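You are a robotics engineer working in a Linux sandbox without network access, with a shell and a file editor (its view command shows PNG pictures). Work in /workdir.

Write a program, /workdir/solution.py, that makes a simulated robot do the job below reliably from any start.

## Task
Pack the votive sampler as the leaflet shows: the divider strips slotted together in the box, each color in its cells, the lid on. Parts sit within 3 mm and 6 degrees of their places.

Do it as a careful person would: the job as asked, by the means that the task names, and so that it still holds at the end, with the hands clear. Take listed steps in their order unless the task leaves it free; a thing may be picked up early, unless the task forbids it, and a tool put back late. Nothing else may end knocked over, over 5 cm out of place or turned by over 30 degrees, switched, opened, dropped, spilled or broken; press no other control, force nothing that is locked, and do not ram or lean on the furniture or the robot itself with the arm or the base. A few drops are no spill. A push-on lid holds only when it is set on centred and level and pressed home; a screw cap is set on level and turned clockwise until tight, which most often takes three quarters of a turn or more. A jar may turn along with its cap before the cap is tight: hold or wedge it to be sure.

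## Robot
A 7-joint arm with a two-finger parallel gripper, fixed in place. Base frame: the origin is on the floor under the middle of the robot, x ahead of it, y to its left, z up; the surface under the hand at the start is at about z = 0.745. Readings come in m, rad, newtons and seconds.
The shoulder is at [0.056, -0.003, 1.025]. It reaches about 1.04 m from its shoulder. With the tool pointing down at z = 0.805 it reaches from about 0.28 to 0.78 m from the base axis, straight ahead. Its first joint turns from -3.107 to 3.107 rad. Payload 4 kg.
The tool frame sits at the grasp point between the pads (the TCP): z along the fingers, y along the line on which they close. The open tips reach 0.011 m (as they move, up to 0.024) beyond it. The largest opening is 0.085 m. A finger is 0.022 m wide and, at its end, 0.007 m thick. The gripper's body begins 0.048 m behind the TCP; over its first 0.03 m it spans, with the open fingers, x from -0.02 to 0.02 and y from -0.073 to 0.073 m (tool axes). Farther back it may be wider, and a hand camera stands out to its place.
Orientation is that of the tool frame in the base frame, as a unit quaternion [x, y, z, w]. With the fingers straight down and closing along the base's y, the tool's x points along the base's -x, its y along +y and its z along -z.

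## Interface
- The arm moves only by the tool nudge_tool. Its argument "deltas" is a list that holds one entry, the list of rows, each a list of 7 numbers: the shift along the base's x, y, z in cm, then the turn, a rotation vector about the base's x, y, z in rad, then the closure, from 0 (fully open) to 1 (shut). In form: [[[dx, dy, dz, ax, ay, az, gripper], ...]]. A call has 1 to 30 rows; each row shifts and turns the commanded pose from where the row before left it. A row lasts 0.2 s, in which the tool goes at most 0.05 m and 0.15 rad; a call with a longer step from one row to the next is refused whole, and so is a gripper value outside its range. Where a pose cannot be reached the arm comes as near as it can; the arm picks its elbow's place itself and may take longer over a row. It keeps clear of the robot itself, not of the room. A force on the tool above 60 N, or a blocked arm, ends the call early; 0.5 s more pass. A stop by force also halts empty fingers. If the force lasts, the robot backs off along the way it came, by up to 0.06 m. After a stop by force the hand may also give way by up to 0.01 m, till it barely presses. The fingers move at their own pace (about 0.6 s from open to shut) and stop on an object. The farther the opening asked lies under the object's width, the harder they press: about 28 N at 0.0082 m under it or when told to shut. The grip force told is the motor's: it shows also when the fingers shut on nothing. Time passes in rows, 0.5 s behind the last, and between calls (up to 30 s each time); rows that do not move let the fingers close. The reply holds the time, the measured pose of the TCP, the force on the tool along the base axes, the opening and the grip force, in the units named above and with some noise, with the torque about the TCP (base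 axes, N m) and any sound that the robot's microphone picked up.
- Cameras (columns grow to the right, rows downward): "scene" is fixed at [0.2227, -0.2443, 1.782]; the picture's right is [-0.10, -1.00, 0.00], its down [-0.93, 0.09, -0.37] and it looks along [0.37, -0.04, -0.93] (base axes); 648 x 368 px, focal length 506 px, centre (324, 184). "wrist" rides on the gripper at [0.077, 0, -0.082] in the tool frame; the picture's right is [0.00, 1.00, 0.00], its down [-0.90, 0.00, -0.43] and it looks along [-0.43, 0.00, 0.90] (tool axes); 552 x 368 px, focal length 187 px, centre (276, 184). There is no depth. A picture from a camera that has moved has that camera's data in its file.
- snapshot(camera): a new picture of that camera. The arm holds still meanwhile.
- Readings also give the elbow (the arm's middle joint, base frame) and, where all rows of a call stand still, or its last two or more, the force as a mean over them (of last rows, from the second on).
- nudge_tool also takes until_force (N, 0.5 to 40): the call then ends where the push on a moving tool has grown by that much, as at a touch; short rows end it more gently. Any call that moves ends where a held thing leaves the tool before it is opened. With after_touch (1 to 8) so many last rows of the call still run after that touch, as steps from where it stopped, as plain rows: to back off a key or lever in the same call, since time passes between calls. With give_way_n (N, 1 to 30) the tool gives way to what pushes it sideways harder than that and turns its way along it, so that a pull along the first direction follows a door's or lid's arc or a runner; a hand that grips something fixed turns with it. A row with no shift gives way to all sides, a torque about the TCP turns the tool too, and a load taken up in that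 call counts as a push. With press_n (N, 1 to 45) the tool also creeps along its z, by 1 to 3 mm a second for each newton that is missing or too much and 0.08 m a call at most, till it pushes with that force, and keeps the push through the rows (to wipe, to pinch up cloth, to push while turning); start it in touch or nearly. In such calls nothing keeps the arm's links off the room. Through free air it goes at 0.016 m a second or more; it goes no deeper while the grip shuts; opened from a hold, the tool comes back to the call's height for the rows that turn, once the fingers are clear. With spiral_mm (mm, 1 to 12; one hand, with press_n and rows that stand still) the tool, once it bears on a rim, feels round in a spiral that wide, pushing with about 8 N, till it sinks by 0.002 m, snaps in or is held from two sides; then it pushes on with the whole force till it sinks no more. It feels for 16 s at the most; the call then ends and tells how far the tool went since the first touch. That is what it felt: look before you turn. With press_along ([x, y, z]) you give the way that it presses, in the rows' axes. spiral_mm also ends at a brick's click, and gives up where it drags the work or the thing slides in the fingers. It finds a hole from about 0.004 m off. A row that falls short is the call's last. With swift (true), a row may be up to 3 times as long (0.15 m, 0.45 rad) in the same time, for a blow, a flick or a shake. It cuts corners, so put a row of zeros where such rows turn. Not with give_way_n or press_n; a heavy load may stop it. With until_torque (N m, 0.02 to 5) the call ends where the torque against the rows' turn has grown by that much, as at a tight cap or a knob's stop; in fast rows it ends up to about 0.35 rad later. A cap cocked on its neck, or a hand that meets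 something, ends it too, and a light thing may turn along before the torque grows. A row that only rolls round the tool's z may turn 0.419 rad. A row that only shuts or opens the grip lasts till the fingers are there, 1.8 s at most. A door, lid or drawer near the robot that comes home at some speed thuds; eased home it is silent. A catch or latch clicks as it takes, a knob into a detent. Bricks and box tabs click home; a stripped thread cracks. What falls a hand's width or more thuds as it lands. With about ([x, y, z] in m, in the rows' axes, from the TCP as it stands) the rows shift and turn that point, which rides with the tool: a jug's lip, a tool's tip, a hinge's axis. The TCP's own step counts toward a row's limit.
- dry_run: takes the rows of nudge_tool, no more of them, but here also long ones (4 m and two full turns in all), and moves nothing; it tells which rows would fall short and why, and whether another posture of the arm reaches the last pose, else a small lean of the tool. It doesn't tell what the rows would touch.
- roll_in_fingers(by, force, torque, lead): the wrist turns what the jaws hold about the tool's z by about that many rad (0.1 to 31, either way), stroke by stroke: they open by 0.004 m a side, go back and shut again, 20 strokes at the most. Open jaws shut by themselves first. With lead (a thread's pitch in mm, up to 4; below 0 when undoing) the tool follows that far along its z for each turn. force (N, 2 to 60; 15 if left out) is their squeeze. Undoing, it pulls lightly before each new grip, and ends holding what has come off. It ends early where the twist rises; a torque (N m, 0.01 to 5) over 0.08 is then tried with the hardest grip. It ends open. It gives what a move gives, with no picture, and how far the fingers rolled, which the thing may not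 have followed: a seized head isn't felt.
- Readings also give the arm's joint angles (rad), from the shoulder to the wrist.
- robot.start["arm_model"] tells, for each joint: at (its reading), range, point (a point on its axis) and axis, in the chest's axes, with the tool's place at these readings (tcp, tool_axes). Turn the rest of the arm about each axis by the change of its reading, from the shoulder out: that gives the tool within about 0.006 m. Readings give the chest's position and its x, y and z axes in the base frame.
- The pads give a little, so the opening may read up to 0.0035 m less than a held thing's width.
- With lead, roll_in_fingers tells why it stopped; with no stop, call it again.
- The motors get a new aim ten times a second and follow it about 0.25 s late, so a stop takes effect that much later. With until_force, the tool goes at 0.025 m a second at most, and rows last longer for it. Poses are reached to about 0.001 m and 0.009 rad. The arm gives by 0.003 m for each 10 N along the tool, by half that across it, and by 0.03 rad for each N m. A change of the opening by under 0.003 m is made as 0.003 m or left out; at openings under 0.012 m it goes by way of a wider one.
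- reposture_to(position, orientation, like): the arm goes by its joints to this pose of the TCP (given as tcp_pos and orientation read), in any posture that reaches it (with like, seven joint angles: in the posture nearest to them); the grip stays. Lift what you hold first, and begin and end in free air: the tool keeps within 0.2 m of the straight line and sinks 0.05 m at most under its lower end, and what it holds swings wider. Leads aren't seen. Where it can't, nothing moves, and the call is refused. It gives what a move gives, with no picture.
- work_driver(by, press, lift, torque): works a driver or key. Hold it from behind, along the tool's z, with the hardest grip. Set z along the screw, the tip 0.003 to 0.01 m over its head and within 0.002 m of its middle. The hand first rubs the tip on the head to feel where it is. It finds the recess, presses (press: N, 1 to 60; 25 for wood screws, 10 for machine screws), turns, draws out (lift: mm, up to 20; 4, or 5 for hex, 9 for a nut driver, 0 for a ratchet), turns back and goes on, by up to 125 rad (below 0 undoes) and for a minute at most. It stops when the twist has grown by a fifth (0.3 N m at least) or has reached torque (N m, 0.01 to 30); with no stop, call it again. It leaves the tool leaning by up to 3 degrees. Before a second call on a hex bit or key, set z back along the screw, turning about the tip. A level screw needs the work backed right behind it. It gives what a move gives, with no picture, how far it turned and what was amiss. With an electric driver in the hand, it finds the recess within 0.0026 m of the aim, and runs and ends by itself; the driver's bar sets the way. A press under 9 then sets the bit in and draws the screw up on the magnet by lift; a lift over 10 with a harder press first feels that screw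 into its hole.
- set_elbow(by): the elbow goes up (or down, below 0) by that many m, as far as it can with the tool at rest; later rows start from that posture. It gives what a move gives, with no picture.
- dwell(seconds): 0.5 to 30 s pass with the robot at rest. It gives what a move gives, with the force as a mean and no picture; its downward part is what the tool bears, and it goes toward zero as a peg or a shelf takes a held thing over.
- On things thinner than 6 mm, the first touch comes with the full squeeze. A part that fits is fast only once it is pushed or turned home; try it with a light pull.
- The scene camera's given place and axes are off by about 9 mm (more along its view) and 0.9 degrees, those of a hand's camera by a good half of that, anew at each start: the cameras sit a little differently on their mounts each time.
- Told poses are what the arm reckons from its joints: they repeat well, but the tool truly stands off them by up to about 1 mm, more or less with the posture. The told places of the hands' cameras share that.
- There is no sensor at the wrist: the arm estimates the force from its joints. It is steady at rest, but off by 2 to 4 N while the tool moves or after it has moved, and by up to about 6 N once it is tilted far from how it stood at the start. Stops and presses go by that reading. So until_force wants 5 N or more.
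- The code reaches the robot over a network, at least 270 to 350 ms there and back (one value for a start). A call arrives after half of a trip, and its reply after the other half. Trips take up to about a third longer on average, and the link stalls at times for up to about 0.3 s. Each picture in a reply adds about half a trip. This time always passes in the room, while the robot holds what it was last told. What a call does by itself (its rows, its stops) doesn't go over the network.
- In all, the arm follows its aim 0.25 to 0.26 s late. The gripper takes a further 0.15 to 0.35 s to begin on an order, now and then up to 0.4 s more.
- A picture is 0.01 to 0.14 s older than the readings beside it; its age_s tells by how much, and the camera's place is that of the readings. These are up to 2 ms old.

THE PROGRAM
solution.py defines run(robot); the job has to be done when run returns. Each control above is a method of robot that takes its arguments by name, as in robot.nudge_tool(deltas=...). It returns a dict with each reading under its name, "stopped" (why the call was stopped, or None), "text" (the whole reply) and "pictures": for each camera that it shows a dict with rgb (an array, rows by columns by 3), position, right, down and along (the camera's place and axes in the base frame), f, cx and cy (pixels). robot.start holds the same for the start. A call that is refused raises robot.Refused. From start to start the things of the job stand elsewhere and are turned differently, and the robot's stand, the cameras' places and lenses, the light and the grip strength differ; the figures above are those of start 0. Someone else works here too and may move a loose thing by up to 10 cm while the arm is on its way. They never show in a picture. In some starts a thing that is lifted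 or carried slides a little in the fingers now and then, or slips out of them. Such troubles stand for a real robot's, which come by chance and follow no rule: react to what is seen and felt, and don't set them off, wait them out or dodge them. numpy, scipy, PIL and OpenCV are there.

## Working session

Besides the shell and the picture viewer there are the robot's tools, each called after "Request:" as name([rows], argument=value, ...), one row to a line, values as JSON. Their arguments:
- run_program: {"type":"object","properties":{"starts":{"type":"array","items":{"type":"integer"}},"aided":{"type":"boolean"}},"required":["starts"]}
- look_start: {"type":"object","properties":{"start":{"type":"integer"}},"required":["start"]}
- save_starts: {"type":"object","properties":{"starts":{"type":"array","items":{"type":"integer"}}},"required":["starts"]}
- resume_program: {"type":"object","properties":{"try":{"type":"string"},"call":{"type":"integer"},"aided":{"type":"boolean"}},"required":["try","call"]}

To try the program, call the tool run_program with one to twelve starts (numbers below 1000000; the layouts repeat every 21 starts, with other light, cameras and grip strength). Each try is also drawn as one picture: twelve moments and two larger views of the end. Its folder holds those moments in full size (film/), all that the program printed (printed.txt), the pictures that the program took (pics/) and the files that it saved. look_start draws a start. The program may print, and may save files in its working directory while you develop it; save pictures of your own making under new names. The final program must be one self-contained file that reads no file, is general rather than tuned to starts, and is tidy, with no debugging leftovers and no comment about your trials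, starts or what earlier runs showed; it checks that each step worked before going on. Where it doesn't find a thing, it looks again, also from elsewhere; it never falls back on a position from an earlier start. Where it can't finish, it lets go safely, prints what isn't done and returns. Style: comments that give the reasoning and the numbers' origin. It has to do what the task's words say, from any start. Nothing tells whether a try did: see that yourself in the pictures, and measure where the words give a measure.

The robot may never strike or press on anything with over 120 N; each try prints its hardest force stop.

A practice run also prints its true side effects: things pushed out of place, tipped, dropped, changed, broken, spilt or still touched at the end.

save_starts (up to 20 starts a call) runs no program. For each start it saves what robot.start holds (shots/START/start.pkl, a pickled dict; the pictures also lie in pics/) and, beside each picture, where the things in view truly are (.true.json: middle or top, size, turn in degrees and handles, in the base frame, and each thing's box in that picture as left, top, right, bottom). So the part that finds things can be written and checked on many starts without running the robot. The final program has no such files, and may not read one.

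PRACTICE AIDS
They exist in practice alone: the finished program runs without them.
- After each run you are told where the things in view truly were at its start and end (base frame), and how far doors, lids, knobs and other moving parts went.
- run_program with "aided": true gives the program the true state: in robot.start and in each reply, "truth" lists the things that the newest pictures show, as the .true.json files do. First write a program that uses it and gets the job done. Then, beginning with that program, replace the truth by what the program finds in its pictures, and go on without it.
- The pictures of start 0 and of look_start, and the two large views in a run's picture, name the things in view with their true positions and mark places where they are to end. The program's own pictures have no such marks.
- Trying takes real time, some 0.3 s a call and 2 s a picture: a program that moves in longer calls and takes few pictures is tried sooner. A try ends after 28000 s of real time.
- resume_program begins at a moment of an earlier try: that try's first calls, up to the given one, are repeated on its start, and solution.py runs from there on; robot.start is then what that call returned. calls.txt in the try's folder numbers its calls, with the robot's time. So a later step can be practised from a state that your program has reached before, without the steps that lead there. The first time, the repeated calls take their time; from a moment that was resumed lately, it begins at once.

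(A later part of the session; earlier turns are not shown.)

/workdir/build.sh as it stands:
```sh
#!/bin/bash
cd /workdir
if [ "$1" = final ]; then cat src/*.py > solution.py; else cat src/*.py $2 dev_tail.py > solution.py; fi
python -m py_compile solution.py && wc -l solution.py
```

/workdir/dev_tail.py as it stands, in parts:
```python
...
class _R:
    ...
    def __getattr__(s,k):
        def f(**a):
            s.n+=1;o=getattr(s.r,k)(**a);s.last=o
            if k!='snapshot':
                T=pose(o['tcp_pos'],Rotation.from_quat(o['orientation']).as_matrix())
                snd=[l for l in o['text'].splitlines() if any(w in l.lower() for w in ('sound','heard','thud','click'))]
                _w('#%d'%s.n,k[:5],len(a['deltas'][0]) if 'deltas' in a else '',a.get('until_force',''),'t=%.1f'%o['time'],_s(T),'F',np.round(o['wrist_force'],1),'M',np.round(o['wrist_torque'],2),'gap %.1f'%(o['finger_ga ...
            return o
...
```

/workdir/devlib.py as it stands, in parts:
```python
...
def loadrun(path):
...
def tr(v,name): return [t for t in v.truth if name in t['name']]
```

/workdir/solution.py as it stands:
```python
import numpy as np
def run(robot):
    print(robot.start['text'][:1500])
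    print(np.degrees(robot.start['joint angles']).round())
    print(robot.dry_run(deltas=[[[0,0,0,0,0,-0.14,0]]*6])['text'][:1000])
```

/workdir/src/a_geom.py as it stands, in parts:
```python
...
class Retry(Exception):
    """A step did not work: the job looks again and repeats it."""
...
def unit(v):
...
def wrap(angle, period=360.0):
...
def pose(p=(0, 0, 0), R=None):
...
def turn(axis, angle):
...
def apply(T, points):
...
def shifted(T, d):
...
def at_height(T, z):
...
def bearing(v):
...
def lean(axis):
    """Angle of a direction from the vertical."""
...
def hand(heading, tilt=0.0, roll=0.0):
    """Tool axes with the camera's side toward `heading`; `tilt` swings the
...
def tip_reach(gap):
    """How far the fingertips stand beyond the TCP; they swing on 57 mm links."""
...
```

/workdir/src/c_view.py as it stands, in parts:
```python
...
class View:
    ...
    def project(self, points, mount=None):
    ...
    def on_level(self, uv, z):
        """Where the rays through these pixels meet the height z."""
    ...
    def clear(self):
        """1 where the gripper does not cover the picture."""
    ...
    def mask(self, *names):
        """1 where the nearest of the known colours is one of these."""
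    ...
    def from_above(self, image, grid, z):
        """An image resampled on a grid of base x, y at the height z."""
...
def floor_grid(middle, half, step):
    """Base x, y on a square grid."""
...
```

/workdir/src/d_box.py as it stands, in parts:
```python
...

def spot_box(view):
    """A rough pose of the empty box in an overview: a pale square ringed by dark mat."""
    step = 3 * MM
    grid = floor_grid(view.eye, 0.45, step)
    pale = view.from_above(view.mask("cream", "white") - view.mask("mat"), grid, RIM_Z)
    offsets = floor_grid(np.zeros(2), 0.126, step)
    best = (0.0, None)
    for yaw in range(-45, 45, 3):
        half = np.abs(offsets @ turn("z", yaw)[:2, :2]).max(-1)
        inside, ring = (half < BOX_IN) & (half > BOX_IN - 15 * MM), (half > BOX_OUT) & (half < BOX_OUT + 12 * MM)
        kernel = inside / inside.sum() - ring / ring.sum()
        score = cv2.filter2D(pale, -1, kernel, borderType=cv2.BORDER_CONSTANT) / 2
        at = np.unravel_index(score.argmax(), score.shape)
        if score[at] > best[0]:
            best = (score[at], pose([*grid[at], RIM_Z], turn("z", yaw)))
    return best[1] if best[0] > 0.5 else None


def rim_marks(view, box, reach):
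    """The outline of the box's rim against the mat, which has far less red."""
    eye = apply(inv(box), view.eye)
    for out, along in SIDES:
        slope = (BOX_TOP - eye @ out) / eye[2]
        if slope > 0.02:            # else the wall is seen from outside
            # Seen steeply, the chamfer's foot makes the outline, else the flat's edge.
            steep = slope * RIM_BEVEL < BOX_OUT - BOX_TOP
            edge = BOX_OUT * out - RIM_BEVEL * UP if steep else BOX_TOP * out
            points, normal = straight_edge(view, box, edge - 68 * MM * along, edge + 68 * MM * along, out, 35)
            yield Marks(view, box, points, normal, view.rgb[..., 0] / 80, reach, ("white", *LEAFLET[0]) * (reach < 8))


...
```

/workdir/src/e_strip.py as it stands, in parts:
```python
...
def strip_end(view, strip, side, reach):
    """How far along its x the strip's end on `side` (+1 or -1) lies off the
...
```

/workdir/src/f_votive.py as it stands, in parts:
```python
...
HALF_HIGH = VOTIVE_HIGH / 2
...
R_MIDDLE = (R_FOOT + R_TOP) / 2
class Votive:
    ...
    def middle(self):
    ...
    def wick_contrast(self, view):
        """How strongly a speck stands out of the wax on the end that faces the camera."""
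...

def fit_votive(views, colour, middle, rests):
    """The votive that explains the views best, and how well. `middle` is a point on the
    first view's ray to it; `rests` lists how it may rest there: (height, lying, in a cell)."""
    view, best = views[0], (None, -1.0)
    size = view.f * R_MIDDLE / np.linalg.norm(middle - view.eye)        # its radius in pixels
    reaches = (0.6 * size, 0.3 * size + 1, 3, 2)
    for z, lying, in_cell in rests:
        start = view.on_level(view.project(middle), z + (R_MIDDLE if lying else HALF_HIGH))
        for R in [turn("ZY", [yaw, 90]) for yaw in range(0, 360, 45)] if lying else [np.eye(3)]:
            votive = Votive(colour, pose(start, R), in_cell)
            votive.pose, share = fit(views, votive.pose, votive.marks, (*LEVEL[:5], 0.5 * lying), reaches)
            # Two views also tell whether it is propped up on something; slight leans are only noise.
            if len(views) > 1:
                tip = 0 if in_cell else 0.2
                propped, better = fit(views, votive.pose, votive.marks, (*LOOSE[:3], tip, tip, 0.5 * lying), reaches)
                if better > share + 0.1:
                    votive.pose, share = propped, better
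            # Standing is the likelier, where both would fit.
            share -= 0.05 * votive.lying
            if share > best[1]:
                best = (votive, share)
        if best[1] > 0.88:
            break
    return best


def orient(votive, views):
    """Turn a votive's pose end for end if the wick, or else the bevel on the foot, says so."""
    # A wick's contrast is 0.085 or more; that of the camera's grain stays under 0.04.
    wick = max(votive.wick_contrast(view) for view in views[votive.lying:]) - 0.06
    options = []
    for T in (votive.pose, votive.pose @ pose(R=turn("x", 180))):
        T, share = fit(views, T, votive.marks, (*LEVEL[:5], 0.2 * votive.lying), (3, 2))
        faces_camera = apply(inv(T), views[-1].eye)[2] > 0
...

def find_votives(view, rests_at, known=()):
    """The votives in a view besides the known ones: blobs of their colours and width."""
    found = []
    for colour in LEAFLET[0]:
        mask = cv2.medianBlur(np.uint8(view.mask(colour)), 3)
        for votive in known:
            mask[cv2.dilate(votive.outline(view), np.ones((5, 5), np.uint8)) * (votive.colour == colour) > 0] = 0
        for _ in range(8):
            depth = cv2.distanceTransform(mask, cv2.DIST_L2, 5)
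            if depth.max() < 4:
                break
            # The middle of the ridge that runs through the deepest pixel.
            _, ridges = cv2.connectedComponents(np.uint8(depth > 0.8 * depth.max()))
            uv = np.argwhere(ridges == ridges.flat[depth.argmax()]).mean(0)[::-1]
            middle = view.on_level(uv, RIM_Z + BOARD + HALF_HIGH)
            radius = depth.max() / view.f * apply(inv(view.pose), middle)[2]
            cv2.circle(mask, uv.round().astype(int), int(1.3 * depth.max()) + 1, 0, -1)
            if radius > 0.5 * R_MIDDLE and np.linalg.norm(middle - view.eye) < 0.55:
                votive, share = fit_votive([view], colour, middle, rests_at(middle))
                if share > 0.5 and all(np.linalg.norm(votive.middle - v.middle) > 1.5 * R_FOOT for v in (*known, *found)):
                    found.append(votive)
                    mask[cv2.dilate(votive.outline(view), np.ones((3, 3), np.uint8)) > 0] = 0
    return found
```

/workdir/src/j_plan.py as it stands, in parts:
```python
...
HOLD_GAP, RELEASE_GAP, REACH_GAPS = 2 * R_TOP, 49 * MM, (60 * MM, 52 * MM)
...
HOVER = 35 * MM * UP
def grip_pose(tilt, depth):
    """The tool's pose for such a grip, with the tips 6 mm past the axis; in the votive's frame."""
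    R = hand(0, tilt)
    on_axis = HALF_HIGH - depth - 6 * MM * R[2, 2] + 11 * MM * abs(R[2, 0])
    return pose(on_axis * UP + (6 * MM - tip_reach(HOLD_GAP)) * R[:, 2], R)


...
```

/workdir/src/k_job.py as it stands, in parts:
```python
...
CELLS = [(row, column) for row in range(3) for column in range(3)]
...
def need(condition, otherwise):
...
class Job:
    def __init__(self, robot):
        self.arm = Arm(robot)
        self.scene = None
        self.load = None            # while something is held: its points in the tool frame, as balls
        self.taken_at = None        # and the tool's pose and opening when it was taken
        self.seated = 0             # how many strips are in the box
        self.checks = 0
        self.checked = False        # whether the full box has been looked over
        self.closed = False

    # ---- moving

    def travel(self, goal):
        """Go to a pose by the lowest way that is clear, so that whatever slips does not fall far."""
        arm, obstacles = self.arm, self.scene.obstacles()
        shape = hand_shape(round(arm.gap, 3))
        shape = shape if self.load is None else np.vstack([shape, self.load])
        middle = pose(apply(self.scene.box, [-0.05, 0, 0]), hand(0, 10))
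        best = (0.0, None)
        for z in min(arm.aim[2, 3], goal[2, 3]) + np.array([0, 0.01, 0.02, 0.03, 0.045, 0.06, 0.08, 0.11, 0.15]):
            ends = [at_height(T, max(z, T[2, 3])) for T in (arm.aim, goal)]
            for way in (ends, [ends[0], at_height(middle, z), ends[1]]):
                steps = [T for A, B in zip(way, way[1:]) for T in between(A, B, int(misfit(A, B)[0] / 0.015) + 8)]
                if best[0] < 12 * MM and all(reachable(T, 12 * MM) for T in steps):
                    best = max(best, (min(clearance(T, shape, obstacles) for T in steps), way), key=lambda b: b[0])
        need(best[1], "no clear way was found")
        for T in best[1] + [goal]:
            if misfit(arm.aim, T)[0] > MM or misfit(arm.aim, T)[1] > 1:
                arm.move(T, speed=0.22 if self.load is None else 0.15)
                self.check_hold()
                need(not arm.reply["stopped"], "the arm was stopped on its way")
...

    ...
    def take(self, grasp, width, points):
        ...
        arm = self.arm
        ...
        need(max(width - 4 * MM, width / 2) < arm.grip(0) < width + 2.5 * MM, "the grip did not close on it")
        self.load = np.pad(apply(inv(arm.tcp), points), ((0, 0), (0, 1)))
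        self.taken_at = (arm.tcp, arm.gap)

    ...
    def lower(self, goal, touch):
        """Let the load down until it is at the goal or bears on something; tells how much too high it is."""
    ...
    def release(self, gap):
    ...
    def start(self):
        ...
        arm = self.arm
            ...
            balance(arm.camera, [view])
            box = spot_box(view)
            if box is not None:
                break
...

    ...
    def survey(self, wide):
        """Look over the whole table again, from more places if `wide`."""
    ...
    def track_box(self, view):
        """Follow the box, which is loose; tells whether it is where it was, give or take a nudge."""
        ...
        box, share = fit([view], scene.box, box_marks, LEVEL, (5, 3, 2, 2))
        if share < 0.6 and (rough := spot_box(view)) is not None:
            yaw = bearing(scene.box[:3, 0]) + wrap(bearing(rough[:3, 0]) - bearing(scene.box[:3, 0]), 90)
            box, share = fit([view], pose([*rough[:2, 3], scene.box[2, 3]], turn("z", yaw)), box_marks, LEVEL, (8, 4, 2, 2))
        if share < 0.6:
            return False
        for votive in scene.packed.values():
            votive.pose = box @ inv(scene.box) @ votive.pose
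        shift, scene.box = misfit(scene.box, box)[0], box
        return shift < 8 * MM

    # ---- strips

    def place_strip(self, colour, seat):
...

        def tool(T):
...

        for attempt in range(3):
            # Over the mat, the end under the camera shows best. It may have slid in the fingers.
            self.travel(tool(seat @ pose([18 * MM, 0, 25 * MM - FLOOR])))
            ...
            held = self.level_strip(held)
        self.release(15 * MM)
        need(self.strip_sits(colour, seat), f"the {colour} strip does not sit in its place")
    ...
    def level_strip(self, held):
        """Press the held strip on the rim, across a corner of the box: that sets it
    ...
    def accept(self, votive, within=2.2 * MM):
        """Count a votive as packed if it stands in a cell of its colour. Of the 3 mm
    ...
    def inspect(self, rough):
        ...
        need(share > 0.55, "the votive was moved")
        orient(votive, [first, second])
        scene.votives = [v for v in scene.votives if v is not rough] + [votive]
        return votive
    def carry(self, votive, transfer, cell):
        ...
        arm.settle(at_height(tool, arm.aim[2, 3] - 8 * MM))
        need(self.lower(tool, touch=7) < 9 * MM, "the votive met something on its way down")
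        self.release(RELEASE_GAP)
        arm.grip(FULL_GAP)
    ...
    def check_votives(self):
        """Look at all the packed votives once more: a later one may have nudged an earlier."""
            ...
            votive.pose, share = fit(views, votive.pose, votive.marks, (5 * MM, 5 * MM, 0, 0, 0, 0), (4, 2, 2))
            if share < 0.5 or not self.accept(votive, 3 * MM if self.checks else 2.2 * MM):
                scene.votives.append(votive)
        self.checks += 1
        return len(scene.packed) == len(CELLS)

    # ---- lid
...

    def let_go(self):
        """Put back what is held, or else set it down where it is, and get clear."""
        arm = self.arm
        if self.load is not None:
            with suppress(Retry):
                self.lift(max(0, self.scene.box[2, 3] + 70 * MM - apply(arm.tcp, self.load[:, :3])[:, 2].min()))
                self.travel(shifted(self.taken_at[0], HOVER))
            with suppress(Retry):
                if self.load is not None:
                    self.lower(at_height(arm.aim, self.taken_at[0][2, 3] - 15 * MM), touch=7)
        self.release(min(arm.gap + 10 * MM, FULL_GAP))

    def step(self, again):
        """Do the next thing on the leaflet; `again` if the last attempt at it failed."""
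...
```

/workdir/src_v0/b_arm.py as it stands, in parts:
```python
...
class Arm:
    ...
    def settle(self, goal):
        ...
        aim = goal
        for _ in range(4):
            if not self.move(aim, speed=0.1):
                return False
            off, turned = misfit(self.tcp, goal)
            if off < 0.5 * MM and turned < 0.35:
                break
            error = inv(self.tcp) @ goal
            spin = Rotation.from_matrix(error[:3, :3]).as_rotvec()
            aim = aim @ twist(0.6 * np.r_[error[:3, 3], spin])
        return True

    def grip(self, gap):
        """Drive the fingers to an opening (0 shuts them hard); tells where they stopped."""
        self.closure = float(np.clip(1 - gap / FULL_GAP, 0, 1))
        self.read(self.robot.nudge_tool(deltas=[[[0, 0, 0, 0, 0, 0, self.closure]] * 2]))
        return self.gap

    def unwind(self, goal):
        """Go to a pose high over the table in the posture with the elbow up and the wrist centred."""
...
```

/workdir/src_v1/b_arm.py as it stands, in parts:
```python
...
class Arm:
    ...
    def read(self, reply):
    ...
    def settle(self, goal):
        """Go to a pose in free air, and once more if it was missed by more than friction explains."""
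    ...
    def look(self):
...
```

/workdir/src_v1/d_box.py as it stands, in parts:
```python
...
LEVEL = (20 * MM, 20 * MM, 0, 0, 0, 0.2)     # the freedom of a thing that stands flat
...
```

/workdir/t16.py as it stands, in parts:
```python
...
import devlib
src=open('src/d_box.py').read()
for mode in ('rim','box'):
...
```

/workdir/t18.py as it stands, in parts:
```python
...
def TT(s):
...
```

```bash
cd /workdir && cp -r src src_v2 && python - <<'E'
import re
def sub(f,a,b,n=1):
    s=open(f).read(); assert s.count(a)>=1,(f,a); open(f,'w').write(s.replace(a,b,n))
f='src/d_box.py'
s=open(f).read()
s=s[:s.index('def spot_box')]+'''def spot_box(view, near, within, least):
    """A rough pose of the box within a distance of a point: a pale square frame ringed by dark mat.
    In plain view it scores 0.65 or more, and other things under 0.4; None if under `least`."""
    step = 2 * MM
    grid = floor_grid(near, within + 0.12, step)
    pale = view.from_above(view.mask("cream", "white") - view.mask("mat"), grid, RIM_Z)
    offsets = floor_grid(np.zeros(2), 0.12, step)
    best = (least, None)
    for yaw in range(-45, 45, 3):
        beyond = np.abs(offsets @ turn("z", yaw)[:2, :2]).max(-1) - BOX_OUT
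        rim, ring = (beyond > -5 * MM) & (beyond < 0), (beyond > 0) & (beyond < 7 * MM)
        score = cv2.filter2D(pale, -1, rim / rim.sum() - ring / ring.sum(), borderType=cv2.BORDER_CONSTANT) / 2
        score[np.linalg.norm(grid - near[:2], axis=2) > within] = 0
        at = np.unravel_index(score.argmax(), score.shape)
        if score[at] > best[0]:
            best = (score[at], pose([*grid[at], RIM_Z], turn("z", yaw)))
    return best[1]


'''+s[s.index('def rim_marks'):]
open(f,'w').write(s)

f='src/k_job.py'
sub(f,'box = spot_box(view)\n','box = spot_box(view, view.eye, 0.3, 0.5)\n')
sub(f,'''        if share < 0.6 and (rough := spot_box(view)) is not None:
            yaw = bearing(scene.box[:3, 0]) + wrap(bearing(rough[:3, 0]) - bearing(scene.box[:3, 0]), 90)
            box, share = fit([view], pose([*rough[:2, 3], scene.box[2, 3]], turn("z", yaw)), box_marks, LEVEL, (8, 4, 2, 2))
        if share < 0.6:
            return False
''','''        if share < 0.6:
            rough = spot_box(view, scene.box[:3, 3], 0.15, 0.25)
            if rough is None:
                return False
            yaw = bearing(scene.box[:3, 0]) + wrap(bearing(rough[:3, 0]) - bearing(scene.box[:3, 0]), 90)
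            box, share = fit([view], pose([*rough[:2, 3], scene.box[2, 3]], turn("z", yaw)), box_marks, LEVEL, (8, 4, 2, 2))
            if share < 0.75:
                return False
''')
sub(f,'''        self.load = np.pad(apply(inv(arm.tcp), points), ((0, 0), (0, 1)))
''','''        # It may slide or swing in the fingers, so it is given 18 mm more room all round.
        self.load = np.pad(apply(inv(arm.tcp), points), ((0, 0), (0, 1)), constant_values=18 * MM)
''')
sub(f,'np.array([0, 0.01, 0.02, 0.03, 0.045, 0.06, 0.08, 0.11, 0.15])','np.array([0, 10, 20, 30, 45, 60, 75, 90, 110, 130, 160]) * MM')
s=open(f).read()
a=s.index('        for attempt in range(3):\n            # Over the mat');b=s.index('        self.release(15 * MM)')
s=s[:a]+'''        for _ in range(4):
            # Over the mat, the end under the camera shows best. It may have slid in the fingers.
            self.travel(tool(seat @ pose([18 * MM, 0, 30 * MM - FLOOR])))
            view = arm.look()
            if not self.track_box(view):
                self.survey(wide=False)
                continue
            held = held @ pose([strip_end(view, arm.tcp @ held, 1, 8 * MM) or 0, 0, 0])
            # The bevels on its corners, the slots and the guides catch it from 2 mm off.
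            arm.settle(tool(seat @ pose([0, 0, 28 * MM - FLOOR])))
            high = self.lower(tool(shifted(seat, -4 * MM * UP)), touch=10) - 4 * MM
            # If it has slid down, it is home with the hand higher; its far end tells.
            if high < 2.5 * MM or strip_end(arm.look(), scene.box @ seat, -1, 1.5 * MM) is not None:
                break
            held = self.level_strip(held)
        else:
            raise Retry("the strip does not go in")
'''+s[b:]
a=s.index('    def let_go');b=s.index('    def step')
s=s[:a]+'''    def let_go(self):
        """Put back what is held, or else set it down where it is, and get clear."""
        arm = self.arm
        with suppress(Retry):
            if self.load is not None:
                self.travel(shifted(self.taken_at[0], HOVER))
        with suppress(Retry):
            if self.load is not None:
                # A tapered votive can also be squeezed upward in the fingers.
                self.lower(at_height(arm.aim, self.taken_at[0][2, 3] - 30 * MM), touch=7)
        self.release(min(arm.gap + 10 * MM, FULL_GAP))

'''+s[b:]
open(f,'w').write(s)
sub(f,'''        need(self.lower(tool, touch=7) < 9 * MM, "the votive met something on its way down")
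''','''        high = self.lower(tool, touch=7)
        need(high < 9 * MM or not cell, "the votive met something on its way down")
''')
sub(f,'''        orient(votive, [first, second])
''','')
sub(f,'''        self.checks = 0
        self.checked = False        # whether the full box has been looked over
''','''        self.reviewed = False       # whether the full box has been looked over
''')
sub(f,'''not self.accept(votive, 3 * MM if self.checks else 2.2 * MM):
                scene.votives.append(votive)
        self.checks += 1
        return len(scene.packed) == len(CELLS)
''','''not self.accept(votive):
                scene.votives.append(votive)
        self.reviewed = True
''')
sub(f,'''            self.checked = False
        elif not self.checked:
            self.checked = self.check_votives()
''','''        elif not self.reviewed:
            self.check_votives()
''')

f='src/f_votive.py'
s=open(f).read()
a=s.index('def fit_votive');b=s.index('def find_votives')
s=s[:a]+'''def fit_votive(views, colour, middle, rests):
    """The votive that explains the views best, and how well. `middle` is a point on the
    first view's ray to it; `rests` lists how it may rest there: (height, lying, in a cell)."""
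    view, closely = views[0], len(views) > 1
    size = view.f * R_MIDDLE / np.linalg.norm(middle - view.eye)        # its radius in pixels
    reaches = (0.6 * size, 0.3 * size + 1, 3, 2)
    best, options = (None, -1.0), []
    for z, lying, in_cell in rests:
        start = view.on_level(view.project(middle), z + (R_MIDDLE if lying else HALF_HIGH))
        # Lying, it leans by its taper.
        for angles in [(yaw, 88.6) for yaw in range(0, 360, 45)] if lying else [(0, 0), (0, 180)][:1 + closely]:
            votive = Votive(colour, pose(start, turn("ZY", angles)), in_cell)
            votive.pose, share = fit(views, votive.pose, votive.marks, (*LEVEL[:5], 0.5 * lying), reaches)
            # Two views also tell whether it is propped up on something; slight leans are only noise.
            if closely:
                tip = 0 if in_cell else 0.2
                propped, better = fit(views, votive.pose, votive.marks, (*LOOSE[:3], tip, tip, 0.5 * lying), reaches)
                if better > share + 0.1:
                    votive.pose, share = propped, better - 0.05
            # Standing is the likelier, where both would fit.
            options.append((votive, share - 0.05 * votive.lying))
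        best = max(options, key=lambda option: option[1])
        if best[1] > 0.88:
            break
    if not closely or best[0] is None:
        return best
    # Which end is which? A wick's contrast is 0.085 or more; that of the camera's grain stays under 0.04.
    wick = max(best[0].wick_contrast(view) for view in views[best[0].lying:]) - 0.06
    alike = [(votive, share) for votive, share in options if abs(votive.pose[:3, 2] @ best[0].pose[:3, 2]) > 0.9]
    return max(alike, key=lambda option: option[1] + 4 * wick * (apply(inv(option[0].pose), views[-1].eye)[2] > 0))


'''+s[b:]
open(f,'w').write(s)

f='src/j_plan.py'
sub(f,'''    """The tool's pose for such a grip, with the tips 6 mm past the axis; in the votive's frame."""
    R = hand(0, tilt)
    on_axis = HALF_HIGH - depth - 6 * MM * R[2, 2] + 11 * MM * abs(R[2, 0])
    return pose(on_axis * UP + (6 * MM - tip_reach(HOLD_GAP)) * R[:, 2], R)
''','''    """The tool's pose for such a grip, in the votive's frame. From the side,
    the tips go well past its axis, lest a short slide take it out of the pads."""
    R = hand(0, tilt)
    past = 6 * MM if abs(tilt) < 30 else 11 * MM
    on_axis = HALF_HIGH - depth - past * R[2, 2] + 11 * MM * abs(R[2, 0])
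    return pose(on_axis * UP + (past - tip_reach(HOLD_GAP)) * R[:, 2], R)
''')
f='dev_tail.py'
sub(f,"o['gripper_force'],","o['gripper_force'],'J',np.degrees(o['joint angles']).round().astype(int).tolist(),")
E
cat t14.py | head -50; cat t20.py
```

```text
from devlib import *
import util
# planner check on all layouts from the truth
cam,V,b=calibrated(1);b0=b.copy()
for s in range(20):
    T=util.truth(s);bp=util.boxpos(s);b=pose([*bp,.788])
    sc=Scene(V[:3],b0);sh=b@inv(b0)
    sc.box=b;sc.site=Site.__new__(Site);st=Site(V[:3],b0)
    sc.site.__dict__.update(st.__dict__);sc.site.frame=sh@st.frame;sc.site.board_z=.754;sc.site.table_z=.745
    sc.site.fixed=[(lambda f:lambda p:f(apply(inv(sh),p)))(f) for f in st.fixed]
    for t in T:
        if 'votive' in t['name']:
            c=np.array(t['centre'])-[0,0,.001]
            R=np.eye(3) if t['tilt']<45 else turn('ZY',[0 if c[0]>bp[0] else 180,88])
            if t['tilt']>45:c[2]=.7657
            if 5<t['tilt']<45:R=turn('y',-15)
            sc.votives.append(Votive(t['name'].split()[0],pose(c,R)))
        if 'lid' in t['name']: sc.lid=pose(np.array(t['centre'])+.02*UP,turn('z',t['yaw']))
    strips=[('x',pose([bp[0]+.035,bp[1]-.118-.033*k,.782])) for k in range(4)]
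    sc.rack=[cuboid(T@pose([x,0,4*MM-STRIP_HIGH]),np.array([10,7,4])*MM) for _,T in strips for x in(-.06,.06)]
    S=strips[3][1];cl=clearance(S@pose(R=hand(0,6))@pose([0,0,-.002]),hand_shape(.018),sc.obstacles()[2:])
    out=[];t0=time.time()
    for cell in CELLS:
        col=LEAFLET[cell[0]][cell[1]]
        ch=[v for v in sc.votives if v.colour==col]
        if not ch: out.append('?');continue
        ch.sort(key=lambda v:(plan_into_cell(sc,v,cell) is None,v.lying,-np.linalg.norm(v.middle-SHOULDER)));v=ch[0];o=''
        for k in range(4):
            p=plan_into_cell(sc,v,cell)
            if p: o+='%d'%round(hand_angles(p.grasp)[1])+('' if p.gap>.055 else 'n');v.pose=sc.cell_pose(cell);sc.votives.remove(v);sc.packed[cell]=v;break
            p=plan_aside(sc,v)
            if not p:o+='FAIL';break
            o+='[%d>%d%s]'%(round(hand_angles(p.grasp)[1]),round(hand_angles(p.goal@inv(p.held))[1]),'L' if lean(p.goal[:3,2])>45 else '');v.pose=p.goal
        out.append(o)
    print(s,'strip4 clear %.0f'%(cl*1e3),sc.lid is not None,' '.join(out),'%.0fs'%(time.time()-t0))
from t18 import *
def score(v,T,off=0):
    end=np.sign(apply(inv(T),v.eye)[2])
    eye=apply(inv(T),v.eye);side=unit(np.cross(eye,UP)+1e-9)*off
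    im=np.uint8(v.rgb.clip(0,255));med=cv2.medianBlur(im,7).astype(np.float32)
    spot=np.linalg.norm(v.rgb-med,axis=2)/(np.linalg.norm(med,axis=2)+100)
    pts=[end*(HALF_HIGH+h)*UP+r*RING+side for h in np.arange(0,WICK*(0.5 if off else 1),MM) for r in np.arange(0,3*MM,MM/2)]
    return sample(spot,v.project(apply(T,np.array(pts)))).max()
D=[]
for d in sorted(glob.glob('runs/00[89]*')+glob.glob('runs/01*')):
    cam,V=loadrun(d+'/log.pkl');txt=open(d+'/dev.log').read()
    for a,b,c,T in re.findall(r'< fit_votive \(v(\d+),v(\d+)\) (\w+).*?= \(\w+?T\[(.*?)\]',txt): D.append((d,V[int(a)],V[int(b)],c,TT(T)))
S=np.array([[score(a,T),score(b,T),score(a,T,.011),score(b,T,.011)] for d,a,b,c,T in D if lean(T[:3,2])<20])
print('wick',np.sort(S[:,:2].max(1))[:6],'null max',np.sort(S[:,2:].max(1))[-6:],len(S))
for d,a,b,c,T in D:
    if lean(T[:3,2])<20: continue
    o=[]
    for F in (T,T@pose(R=turn('x',180))):
        m=Votive(c,F).marks;F,sh=fit([a,b],F,m,(*LOOSE[:3],.2,.2,.5),(4,3,2))
        e=np.concatenate([k.errors(F) for v in (a,b) for k in m(v,F,2)])
        o.append('axis %s sh %.2f mae %.2f wick %.3f faces %d'%(np.round(F[:3,2],2),sh,np.abs(e-np.median(e)).mean(),score(b,F),apply(inv(F),b.eye)[2]>0))
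    print(d[-8:],' | '.join(o))
```

```bash
cd /workdir && cat > t24.py <<'E'
from t18 import *
import time
for d in sorted(glob.glob('runs/008*')+glob.glob('runs/009_start4')+glob.glob('runs/010*')):
    cam,V=loadrun(d+'/log.pkl');txt=open(d+'/dev.log').read();o=[];t0=time.time()
    for a,b,c,T in re.findall(r'< fit_votive \(v(\d+),v(\d+)\) (\w+).*?= \(\w+?T\[(.*?)\]',txt):
        a,b,T=V[int(a)],V[int(b)],TT(T)
        t=min(tr(a,c+' votive'),key=lambda t:np.linalg.norm(t['centre']-T[:3,3]))
        bx=.7877 if 1 else 0
        g=T[2,3]-(R_MIDDLE if t['tilt']>45 else HALF_HIGH);g=.7537 if g>.749 else .7447
        v,sh=fit_votive([a,b],c,T[:3,3],[(g,False,False),(g,True,False)])
        dl=lean(v.pose[:3,2])-t['tilt']
        if t['tilt']>3 or abs(dl)>3 or sh<.8:o.append('%s tilt %d got %.0f sh %.2f off %.1f'%(c,t['tilt'],lean(v.pose[:3,2]),sh,np.linalg.norm(v.middle[:2]-t['centre'][:2])*1e3))
    print(d,o,'%.0fs'%(time.time()-t0))
E
python t24.py
```

```text
runs/008_start0 [] 2s
runs/008_start1 ['pink tilt 88 got 89 sh 0.89 off 0.3'] 3s
runs/008_start2 [] 2s
runs/008_start3 ['purple tilt 0 got 12 sh 0.82 off 4.5', 'purple tilt 0 got 12 sh 0.86 off 5.0', 'purple tilt 0 got 13 sh 0.84 off 5.0', 'purple tilt 0 got 14 sh 0.85 off 5.0'] 4s
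runs/009_start4 [] 2s
runs/010_start10 [] 0s
runs/010_start5 ['green tilt 15 got 18 sh 0.93 off 1.6'] 2s
runs/010_start6 ['pink tilt 88 got 91 sh 0.85 off 1.0', 'pink tilt 88 got 89 sh 0.90 off 0.3'] 3s
runs/010_start7 [] 2s
runs/010_start8 [] 2s
runs/010_start9 ['green tilt 88 got 89 sh 0.86 off 1.1', 'green tilt 88 got 89 sh 0.87 off 1.3', 'green tilt 88 got 89 sh 0.85 off 0.2', 'green tilt 88 got 89 sh 0.94 off 0.2'] 3s
```

```bash
cd /workdir && ./build.sh dev
```

```text
1525 solution.py
```

Request:
run_program(starts=[9,10,11,12,13,14], aided=true)

```text
start 9: the program ran to its end; ended at 899 s after 521 calls; force stops 0; side effects: none; picture: runs/012_start9/film.png
truly, at the start (base frame, m): brown divider strip middle [0.615, -0.228, 0.768], turned 0.0 degrees; white divider strip middle [0.615, -0.261, 0.768], turned 0.0 degrees; brown divider strip middle [0.615, -0.294, 0.768], turned 0.0 degrees; white divider strip middle [0.615, -0.327, 0.768], turned 0.0 degrees; pink votive middle [0.5, 0.076, 0.779], turned 23.0 degrees; pink votive middle [0.736, -0.031, 0.779], turned -39.0 degrees; pink votive middle [0.629, 0.268, 0.779], turned -45.0 degrees; green votive middle [0.434, 0.186, 0.765], turned -87.0 degrees; green votive middle [0.702, -0.164, 0.779], turned -102.0 degrees; green votive middle [0.81, 0.18, 0.765], turned 90.0 degrees; purple votive middle [0.411, -0.104, 0.77], turned -145.0 degrees; purple votive middle [0.713, 0.109, 0.779], turned 80.0 degrees; purple votive middle [0.623, 0.104, 0.779], turned 3.0 degrees; window lid middle [0.582, -0.503, 0.794], turned -5.0 degrees; sampler box middle [0.58, -0.11, 0.771], turned -90.0 degrees
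truly, at the end (base frame, m): brown divider strip middle [0.605, -0.111, 0.772], turned 90.0 degrees; white divider strip middle [0.58, -0.086, 0.772], turned 0.0 degrees; brown divider strip middle [0.555, -0.111, 0.772], turned 90.0 degrees; white divider strip middle [0.579, -0.136, 0.772], turned 0.0 degrees; pink votive middle [0.531, -0.161, 0.783], turned -37.0 degrees; pink votive middle [0.63, -0.06, 0.783], turned -79.0 degrees; pink votive middle [0.58, -0.111, 0.783], turned -121.0 degrees; green votive middle [0.531, -0.06, 0.783], turned -6.0 degrees; green votive middle [0.631, -0.111, 0.783], turned -127.0 degrees; green votive middle [0.581, -0.161, 0.783], turned 37.0 degrees; purple votive middle [0.531, -0.11, 0.783], turned -178.0 degrees; purple votive middle [0.63, -0.161, 0.783], turned 18.0 degrees; purple votive middle [0.581, -0.061, 0.783], turned -50.0 degrees; window lid middle [0.58, -0.11, 0.798], turned 0.0 degrees; sampler box middle [0.58, -0.11, 0.771], turned -90.0 degrees; sampler packing board middle [0.625, -0.11, 0.754], turned -90.0 degrees
The sampler is packed.

start 10: the program ran to its end; ended at 902 s after 539 calls; force stops 0; side effects: none; picture: runs/012_start10/film.png
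truly, at the start (base frame, m): brown divider strip middle [0.665, -0.278, 0.768], turned 0.0 degrees; white divider strip middle [0.665, -0.311, 0.768], turned 0.0 degrees; brown divider strip middle [0.665, -0.344, 0.768], turned 0.0 degrees; white divider strip middle [0.665, -0.377, 0.768], turned 0.0 degrees; pink votive middle [0.405, -0.021, 0.77], turned -98.0 degrees; pink votive middle [0.753, -0.181, 0.779], turned -38.0 degrees; pink votive middle [0.487, 0.116, 0.765], turned 97.0 degrees; green votive middle [0.597, 0.017, 0.779], turned -176.0 degrees; green votive middle [0.788, -0.079, 0.779], turned -172.0 degrees; green votive middle [0.735, 0.224, 0.779], turned -100.0 degrees; purple votive middle [0.661, 0.178, 0.779], turned -129.0 degrees; purple votive middle [0.671, 0.017, 0.779], turned -138.0 degrees; purple votive middle [0.74, 0.05, 0.779], turned -90.0 degrees; window lid middle [0.612, -0.531, 0.794], turned 79.0 degrees
truly, at the end (base frame, m): brown divider strip middle [0.654, -0.161, 0.772], turned 90.0 degrees; white divider strip middle [0.63, -0.135, 0.772], turned -1.0 degrees; brown divider strip middle [0.604, -0.16, 0.772], turned 90.0 degrees; white divider strip middle [0.629, -0.185, 0.772], turned -2.0 degrees; pink votive middle [0.579, -0.206, 0.783], turned -147.0 degrees; pink votive middle [0.679, -0.11, 0.783], turned -63.0 degrees; pink votive middle [0.629, -0.161, 0.783], turned 57.0 degrees; green votive middle [0.58, -0.11, 0.783], turned 146.0 degrees; green votive middle [0.681, -0.16, 0.783], turned 143.0 degrees; green votive middle [0.629, -0.209, 0.783], turned -163.0 degrees; purple votive middle [0.629, -0.111, 0.783], turned 177.0 degrees; purple votive middle [0.58, -0.161, 0.783], turned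 178.0 degrees; purple votive middle [0.68, -0.21, 0.783], turned -136.0 degrees; window lid middle [0.629, -0.16, 0.798], turned 180.0 degrees; sampler box middle [0.629, -0.16, 0.771], turned -90.0 degrees; sampler packing board middle [0.675, -0.16, 0.754], turned -90.0 degrees
fill 238 no pink votive was found
fill 407 no pink votive was found
fill 417 no pink votive was found
close_box 491 it slipped out of the fingers
The sampler is packed.

start 11: the program ran to its end; ended at 717 s after 405 calls; force stops 0; side effects: none; picture: runs/012_start11/film.png
truly, at the start (base frame, m): brown divider strip middle [0.615, -0.228, 0.768], turned 0.0 degrees; white divider strip middle [0.615, -0.261, 0.768], turned 0.0 degrees; brown divider strip middle [0.615, -0.294, 0.768], turned 0.0 degrees; white divider strip middle [0.615, -0.327, 0.768], turned 0.0 degrees; pink votive middle [0.492, 0.022, 0.779], turned 145.0 degrees; pink votive middle [0.588, 0.113, 0.779], turned -173.0 degrees; pink votive middle [0.589, 0.232, 0.779], turned -65.0 degrees; green votive middle [0.44, 0.102, 0.77], turned 100.0 degrees; green votive middle [0.728, -0.046, 0.779], turned 21.0 degrees; green votive middle [0.748, 0.205, 0.779], turned -5.0 degrees; purple votive middle [0.516, 0.237, 0.779], turned -83.0 degrees; purple votive middle [0.74, 0.027, 0.779], turned 43.0 degrees; purple votive middle [0.666, 0.086, 0.779], turned -66.0 degrees; window lid middle [0.547, -0.506, 0.792], turned 28.0 degrees; sampler box middle [0.58, -0.11, 0.771], turned -90.0 degrees; sampler packing board middle [0.625, -0.11, 0.754], turned -90.0 degrees
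truly, at the end (base frame, m): brown divider strip middle [0.603, -0.109, 0.772], turned 90.0 degrees; white divider strip middle [0.578, -0.084, 0.772], turned 0.0 degrees; brown divider strip middle [0.553, -0.109, 0.772], turned 90.0 degrees; white divider strip middle [0.578, -0.134, 0.772], turned 0.0 degrees; pink votive middle [0.529, -0.159, 0.783], turned 100.0 degrees; pink votive middle [0.578, -0.109, 0.783], turned 127.0 degrees; pink votive middle [0.628, -0.06, 0.783], turned -136.0 degrees; green votive middle [0.529, -0.06, 0.783], turned 44.0 degrees; green votive middle [0.579, -0.159, 0.783], turned -23.0 degrees; green votive middle [0.628, -0.11, 0.783], turned -66.0 degrees; purple votive middle [0.528, -0.11, 0.783], turned -160.0 degrees; purple votive middle [0.628, -0.16, 0.783], turned -2.0 degrees; purple votive middle [0.579, -0.06, 0.783], turned -120.0 degrees; window lid middle [0.578, -0.11, 0.798], turned 90.0 degrees; sampler box middle [0.578, -0.11, 0.771], turned -90.0 degrees; sampler packing board middle [0.625, -0.11, 0.754], turned -90.0 degrees
The sampler is packed.

start 12: the program ran to its end; ended at 867 s after 532 calls; force stops 0; side effects: none; picture: runs/012_start12/film.png
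truly, at the start (base frame, m): brown divider strip middle [0.615, -0.378, 0.768], turned 0.0 degrees; white divider strip middle [0.615, -0.411, 0.768], turned 0.0 degrees; brown divider strip middle [0.615, -0.444, 0.768], turned 0.0 degrees; white divider strip middle [0.615, -0.477, 0.768], turned 0.0 degrees; pink votive middle [0.544, 0.041, 0.779], turned 97.0 degrees; pink votive middle [0.661, -0.048, 0.779], turned -15.0 degrees; pink votive middle [0.462, 0.094, 0.773], turned -133.0 degrees; green votive middle [0.628, 0.089, 0.779], turned 139.0 degrees; green votive middle [0.725, -0.309, 0.779], turned -46.0 degrees; green votive middle [0.757, 0.049, 0.779], turned 17.0 degrees; purple votive middle [0.38, 0.006, 0.77], turned 46.0 degrees; purple votive middle [0.615, -0.125, 0.779], turned -90.0 degrees; purple votive middle [0.733, -0.109, 0.779], turned -143.0 degrees; window lid middle [0.597, -0.625, 0.794], turned 51.0 degrees; sampler box middle [0.58, -0.26, 0.771], turned -90.0 degrees; sampler packing board middle [0.625, -0.26, 0.754], turned -90.0 degrees
truly, at the end (base frame, m): brown divider strip middle [0.603, -0.261, 0.772], turned 89.0 degrees; white divider strip middle [0.579, -0.235, 0.772], turned -1.0 degrees; brown divider strip middle [0.553, -0.26, 0.772], turned 89.0 degrees; white divider strip middle [0.578, -0.285, 0.772], turned -1.0 degrees; pink votive middle [0.578, -0.26, 0.783], turned 56.0 degrees; pink votive middle [0.629, -0.211, 0.783], turned -55.0 degrees; pink votive middle [0.528, -0.31, 0.783], turned -179.0 degrees; green votive middle [0.53, -0.21, 0.783], turned 84.0 degrees; green votive middle [0.628, -0.261, 0.783], turned -61.0 degrees; green votive middle [0.577, -0.31, 0.783], turned -30.0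 degrees; purple votive middle [0.528, -0.259, 0.783], turned 0.0 degrees; purple votive middle [0.579, -0.211, 0.783], turned -115.0 degrees; purple votive middle [0.628, -0.311, 0.783], turned -174.0 degrees; window lid middle [0.578, -0.26, 0.798], turned 89.0 degrees; sampler box middle [0.578, -0.26, 0.771], turned -91.0 degrees; sampler packing board middle [0.625, -0.26, 0.754], turned -90.0 degrees
place_strip 168 the strip does not go in
fill 333 the votive was moved
The sampler is packed.

start 13: the program ran to its end; ended at 1035 s after 592 calls; force stops 0; side effects: none; picture: runs/012_start13/film.png
truly, at the start (base frame, m): brown divider strip middle [0.665, -0.278, 0.768], turned 0.0 degrees; white divider strip middle [0.665, -0.311, 0.768], turned 0.0 degrees; brown divider strip middle [0.665, -0.344, 0.768], turned 0.0 degrees; white divider strip middle [0.665, -0.377, 0.768], turned 0.0 degrees; pink votive middle [0.661, 0.123, 0.779], turned -54.0 degrees; pink votive middle [0.665, 0.05, 0.779], turned -90.0 degrees; pink votive middle [0.438, 0.163, 0.77], turned -141.0 degrees; green votive middle [0.479, 0.05, 0.765], turned 82.0 degrees; green votive middle [0.787, -0.085, 0.779], turned -90.0 degrees; green votive middle [0.702, 0.219, 0.779], turned 105.0 degrees; purple votive middle [0.47, -0.156, 0.77], turned 12.0 degrees; purple votive middle [0.789, -0.176, 0.779], turned 132.0 degrees; purple votive middle [0.791, 0.035, 0.779], turned 103.0 degrees; window lid middle [0.637, -0.579, 0.794], turned 45.0 degrees; sampler box middle [0.63, -0.16, 0.771], turned -90.0 degrees
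truly, at the end (base frame, m): brown divider strip middle [0.655, -0.161, 0.772], turned 90.0 degrees; white divider strip middle [0.629, -0.136, 0.772], turned 0.0 degrees; brown divider strip middle [0.605, -0.161, 0.772], turned 90.0 degrees; white divider strip middle [0.63, -0.186, 0.772], turned 0.0 degrees; pink votive middle [0.679, -0.111, 0.783], turned -107.0 degrees; pink votive middle [0.631, -0.16, 0.783], turned -135.0 degrees; pink votive middle [0.58, -0.21, 0.783], turned 144.0 degrees; green votive middle [0.581, -0.11, 0.783], turned 14.0 degrees; green votive middle [0.68, -0.161, 0.783], turned -134.0 degrees; green votive middle [0.63, -0.211, 0.783], turned 44.0 degrees; purple votive middle [0.581, -0.16, 0.783], turned -16.0 degrees; purple votive middle [0.681, -0.211, 0.783], turned 96.0 degrees; purple votive middle [0.63, -0.109, 0.783], turned 63.0 degrees; window lid middle [0.637, -0.579, 0.794], turned 45.0 degrees; sampler box middle [0.63, -0.16, 0.771], turned -90.0 degrees; sampler packing board middle [0.675, -0.16, 0.754], turned -90.0 degrees
fill 378 the votive was moved
check_votives 450 a pose was out of reach
check_votives 470 a pose was out of reach
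check_votives 499 a pose was out of reach
check_votives 529 a pose was out of reach
check_votives 559 a pose was out of reach
check_votives 589 a pose was out of reach
Not done, as a pose was out of reach: 0 strips, 0 votives and the lid are not in their places.

start 14: the program ran to its end; ended at 817 s after 463 calls; force stops 0; side effects: none; picture: runs/012_start14/film.png
truly, at the start (base frame, m): brown divider strip middle [0.615, -0.228, 0.768], turned 0.0 degrees; white divider strip middle [0.615, -0.261, 0.768], turned 0.0 degrees; brown divider strip middle [0.615, -0.294, 0.768], turned 0.0 degrees; white divider strip middle [0.615, -0.327, 0.768], turned 0.0 degrees; pink votive middle [0.46, 0.066, 0.77], turned 4.0 degrees; pink votive middle [0.725, -0.058, 0.779], turned 60.0 degrees; pink votive middle [0.607, 0.148, 0.779], turned 120.0 degrees; green votive middle [0.53, 0.147, 0.779], turned 131.0 degrees; green votive middle [0.69, 0.025, 0.779], turned -90.0 degrees; green votive middle [0.818, 0.21, 0.765], turned -82.0 degrees; purple votive middle [0.613, 0.255, 0.779], turned 126.0 degrees; purple votive middle [0.622, 0.043, 0.779], turned -180.0 degrees; purple votive middle [0.69, 0.1, 0.779], turned -90.0 degrees; window lid middle [0.591, -0.485, 0.794], turned 174.0 degrees; sampler box middle [0.58, -0.11, 0.771], turned -90.0 degrees; sampler packing board middle [0.625, -0.11, 0.754], turned -90.0 degrees
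truly, at the end (base frame, m): brown divider strip middle [0.605, -0.109, 0.772], turned 90.0 degrees; white divider strip middle [0.58, -0.084, 0.772], turned 0.0 degrees; brown divider strip middle [0.555, -0.109, 0.772], turned 90.0 degrees; white divider strip middle [0.58, -0.134, 0.772], turned 0.0 degrees; pink votive middle [0.531, -0.161, 0.783], turned -55.0 degrees; pink votive middle [0.631, -0.061, 0.783], turned 22.0 degrees; pink votive middle [0.581, -0.111, 0.783], turned 60.0 degrees; green votive middle [0.58, -0.161, 0.783], turned 72.0 degrees; green votive middle [0.629, -0.109, 0.783], turned -135.0 degrees; green votive middle [0.531, -0.06, 0.783], turned -79.0 degrees; purple votive middle [0.581, -0.06, 0.783], turned 59.0 degrees; purple votive middle [0.53, -0.11, 0.783], turned 136.0 degrees; purple votive middle [0.631, -0.16, 0.783], turned -150.0 degrees; window lid middle [0.58, -0.109, 0.798], turned -180.0 degrees; sampler box middle [0.58, -0.11, 0.771], turned -90.0 degrees; sampler packing board middle [0.625, -0.11, 0.754], turned -90.0 degrees
The sampler is packed.
```

```bash
cd /workdir && cat > t25.py <<'E'
from devlib import *
import re
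def wrist(T):
    arm = T[:3, 3] - WRIST_TO_TCP * T[:3, 2] - SHOULDER
    d = np.linalg.norm(arm)
    along = (UPPER_ARM ** 2 - FOREARM ** 2 + d * d) / (2 * d)
    elbow = along * arm / d + np.sqrt(max(0,UPPER_ARM ** 2 - along ** 2)) * unit(UP - arm[2] * arm / d ** 2)
    f=unit(arm-elbow);l=unit(np.cross(UP,arm));n=np.cross(l,f)
    R=np.column_stack([n,l,f]).T@T[:3,:3]
    return np.degrees(np.arctan2(R[0,2],R[2,2])),np.degrees(np.arcsin(R[1,2]))
def rows(run):
    for l in open(glob.glob('runs/'+run+'/dev.log')[0]):
        m=re.search(r'#(\d+) nudge (\d+).*H\[(.*?)\|(.*?)\].* J (\[.*?\])',l)
        if m:
            p=np.array(m[3].split(),float)/1e3;a=np.array(m[4].split(),float)
            yield int(m[1]),int(m[2]),pose(p,hand(*a)),a,np.array(eval(m[5]))
if __name__=='__main__':
    last=None
    for n,k,T,a,J in rows(sys.argv[1]):
        if int(sys.argv[2])<=n<=int(sys.argv[3]) and (last is None or np.abs(J-last)[[2,4,5]].max()>int(sys.argv[4])):
            print(n,k,(T[:3,3]*1e3).round().astype(int),a.round().astype(int),'bend %.0f side %.0f'%wrist(T),J);last=J
E
python t25.py 012_start13 0 460 18
```

```text
1 2 [ 418 -347 1079] [-180    0    0] bend 87 side 0 [ -35   26   16   67   -7   88 -130]
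2 26 [ 501 -100 1019] [ 0 25  0] bend 39 side 7 [-34   7 -18 110  -7  39  21]
5 10 [ 570 -461  977] [ 0 25  0] bend 61 side 19 [-58  45 -15  58  -9  61  52]
7 14 [570  90 979] [ 0 25  0] bend 33 side -6 [  9  17  -5 105  13  34 -23]
11 2 [ 565 -159  833] [ 0 25  0] bend 10 side 10 [-37  35 -19 112   5  11  19]
13 13 [ 642 -224  832] [100  25   0] bend 95 side 19 [-41  75 -52  32  27  96 116]
15 4 [ 638 -207  858] [100   0   0] bend 66 side 0 [-38  58 -46  61  40  74  97]
17 13 [ 584 -159  858] [0 0 0] bend 58 side -0 [-30  45 -24  80  19  60   3]
19 13 [ 639 -114  858] [-100    0    0] bend 63 side -0 [-10  47   2  70  -2  63 -88]
23 13 [ 565 -160  880] [ 0 25  0] bend 18 side 10 [-50  34 -39 109  35  22 -10]
25 4 [ 614 -264  844] [-25  25   0] bend 19 side 0 [-38  41 -19  97  34  22 -28]
29 6 [ 665 -279  818] [0 3 0] bend 66 side 1 [-37  63 -33  52  30  70  11]
41 30 [ 658 -127  859] [-139   -5    0] bend 61 side 4 [ -15   48   -2   68   -3   61 -124]
47 17 [ 600 -318  852] [-31  15   0] bend 40 side -0 [-44  46 -25  81  28  43 -21]
50 6 [ 663 -345  818] [0 3 0] bend 72 side 1 [-39  67 -32  40  29  75  19]
55 12 [ 604 -143  848] [90  3  0] bend 60 side 3 [-41  56 -52  75  42  69  77]
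66 30 [ 608 -128  859] [-141   -5    0] bend 54 side 4 [ -14   42    3   81   -7   54 -121]
71 17 [ 597 -286  852] [-28  15   0] bend 38 side 0 [-41  44 -22  85  24  41 -18]
74 6 [ 663 -311  817] [0 3 0] bend 68 side 1 [-38  64 -31  47  28  71  16]
85 7 [ 627 -135  788] [0 3 0] bend 48 side 0 [-29  54 -30  78  30  52  -8]
89 16 [ 642 -154  860] [112  -5   0] bend 60 side -4 [-36  58 -53  69  50  73  96]
95 21 [ 599 -348  852] [-33  15   0] bend 42 side -0 [-45  47 -23  78  25  45 -17]
100 6 [ 663 -378  818] [0 3 0] bend 77 side 1 [-40  70 -30  32  27  79  24]
109 7 [ 628 -186  787] [0 3 0] bend 51 side 1 [-33  56 -29  74  29  55  -1]
113 15 [ 634 -206  859] [107  -5   0] bend 61 side -4 [-39  58 -51  67  49  73  97]
118 16 [607 111 840] [12 25  0] bend 12 side -0 [  3  35 -11 108  29  13 -27]
123 20 [681 119 861] [138  -5   0] bend 64 side -4 [ -8  61 -54  61  52  77  98]
127 16 [659 123 837] [15  0  0] bend 64 side 0 [ -3  56 -32  64  29  67 -14]
148 8 [731 -79 840] [-6 25  0] bend 26 side -0 [-20  48 -24  83  36  31 -27]
151 11 [727 -81 849] [58  5  0] bend 72 side 5 [-23  66 -47  46  39  78  50]
162 6 [ 678 -159  894] [-45   7   0] bend 64 side -4 [-25  51 -28  62  28  68 -48]
174 7 [ 735 -163  840] [-13  25   0] bend 29 side 0 [-30  53 -32  78  44  36 -31]
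179 11 [ 730 -165  849] [51  5  0] bend 76 side 4 [-29  69 -52  39  44  82  50]
188 4 [ 785 -176  805] [-15  14   0] bend 55 side -1 [-25  68 -38  46  41  61 -19]
203 9 [737  32 840] [ 3 25  0] bend 26 side -0 [-18  53 -39  82  55  38 -39]
208 11 [732  29 849] [68  5  0] bend 72 side 5 [-16  69 -59  46  49  81  46]
219 1 [ 629 -110  868] [-39   7   0] bend 52 side -4 [-32  49 -43  79  42  62 -58]
230 8 [610  46 840] [ 5 25  0] bend 11 side -0 [-23  42 -42 109  72  28 -63]
234 20 [684  43 862] [131  -5   0] bend 64 side -4 [-19  69 -73  61  68  87  92]
242 3 [664  50 893] [0 0 0] bend 70 side -0 [-17  59 -59  61  48  82 -31]
256 12 [650 201 839] [19 25  0] bend 20 side -0 [-12  54 -54  94  74  43 -55]
260 20 [722 216 861] [144  -5   0] bend 77 side -4 [  6  74 -72  37  71  92 104]
269 14 [ 580 -162  893] [ 0 10  0] bend 46 side 3 [-56  56 -74  89  59  68 -25]
281 13 [415  14 835] [37 15  0] bend 15 side 10 [-57  54 -81 131  74  48 -33]
285 8 [505  51 835] [  7 -15   0] bend 65 side -0 [-25  61 -65  85  47  82 -39]
290 2 [479  49 811] [ 6 -2  0] bend 39 side 0 [-32  56 -66 107  58  62 -52]
307 7 [544  19 837] [ 2 25  0] bend 3 side 0 [-34  41 -53 121  88  32 -81]
312 21 [551  39 845] [-125  -15    0] bend 34 side 13 [ -31   41  -43  103   25   37 -146]
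317 29 [588  13 816] [30 54 -1] bend -38 side 38 [ -58   67  -58  127  175   26 -105]
324 2 [587  13 840] [30 54  0] bend -32 side 38 [-63  71 -68 127 151  26 -81]
325 13 [604  23 838] [ 45 -35   0] bend 103 side -18 [  26   71   48   42  160 -102 -130]
340 12 [546  18 840] [ 2 25  0] bend 4 side -0 [  31   33   39  123  100  -21 -104]
343 20 [622  15 863] [129  -5   0] bend 55 side -4 [ 22  45  33  81 158 -58 -37]
348 17 [602  22 838] [0 0 0] bend 54 side 0 [  33   55   61   84  130  -70 -146]
366 7 [ 527 -100  845] [-12  25   0] bend 3 side -1 [  22   33   47  125   97  -25 -102]
371 20 [ 601 -122  866] [115  -5   0] bend 54 side -4 [ 10  44  36  83 156 -57 -35]
377 16 [ 399 -158  838] [ 9 15  0] bend 17 side 10 [  3  28  50 131 117 -37 -76]
381 1 [ 399 -158  908] [ 9 15  0] bend 32 side 10 [ 15  19  61 125 136 -44 -95]
385 8 [ 573 -460  978] [ 0 25  0] bend 60 side 19 [ -29   50   51   61  119  -77 -105]
387 14 [569  88 975] [ 0 25  0] bend 32 side -6 [  62   30   72  107  136  -43 -151]
395 19 [450 -93 854] [89 -5  0] bend 40 side -5 [ 21  31  43 114 157 -43 -57]
400 14 [471 -74 829] [-15   0   0] bend 39 side -0 [  30   46   64  111  130  -57 -137]
408 5 [ 580 -161  898] [-45   0   0] bend 63 side -0 [  16   54   70   80  130  -80 -172]
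418 18 [414 102 838] [84 15  0] bend 29 side 15 [ 30  28  35 124 131 -43 -55]
421 8 [432 136 853] [122  -5   0] bend 40 side -5 [ 51  30  38 114 160 -42 -60]
425 13 [439 163 829] [30  0  0] bend 38 side 0 [  61   42   58  112  134  -53 -129]
433 14 [ 580 -211  899] [-44   0   0] bend 65 side 0 [  10   56   70   76  128  -82 -167]
443 20 [ 641 -198  889] [107   5   0] bend 76 side 4 [ -6  54  37  56 147 -82 -36]
447 27 [ 642 -144  889] [-51   5   0] bend 62 side -3 [  19   80  109   72   94 -106 -175]
457 8 [ 570 -461  975] [ 0 25  0] bend 61 side 19 [-22  65  90  61  87 -99 -99]
459 14 [569  89 978] [ 0 25  0] bend 33 side -6 [  60   71  119  107   97  -95 -128]
```

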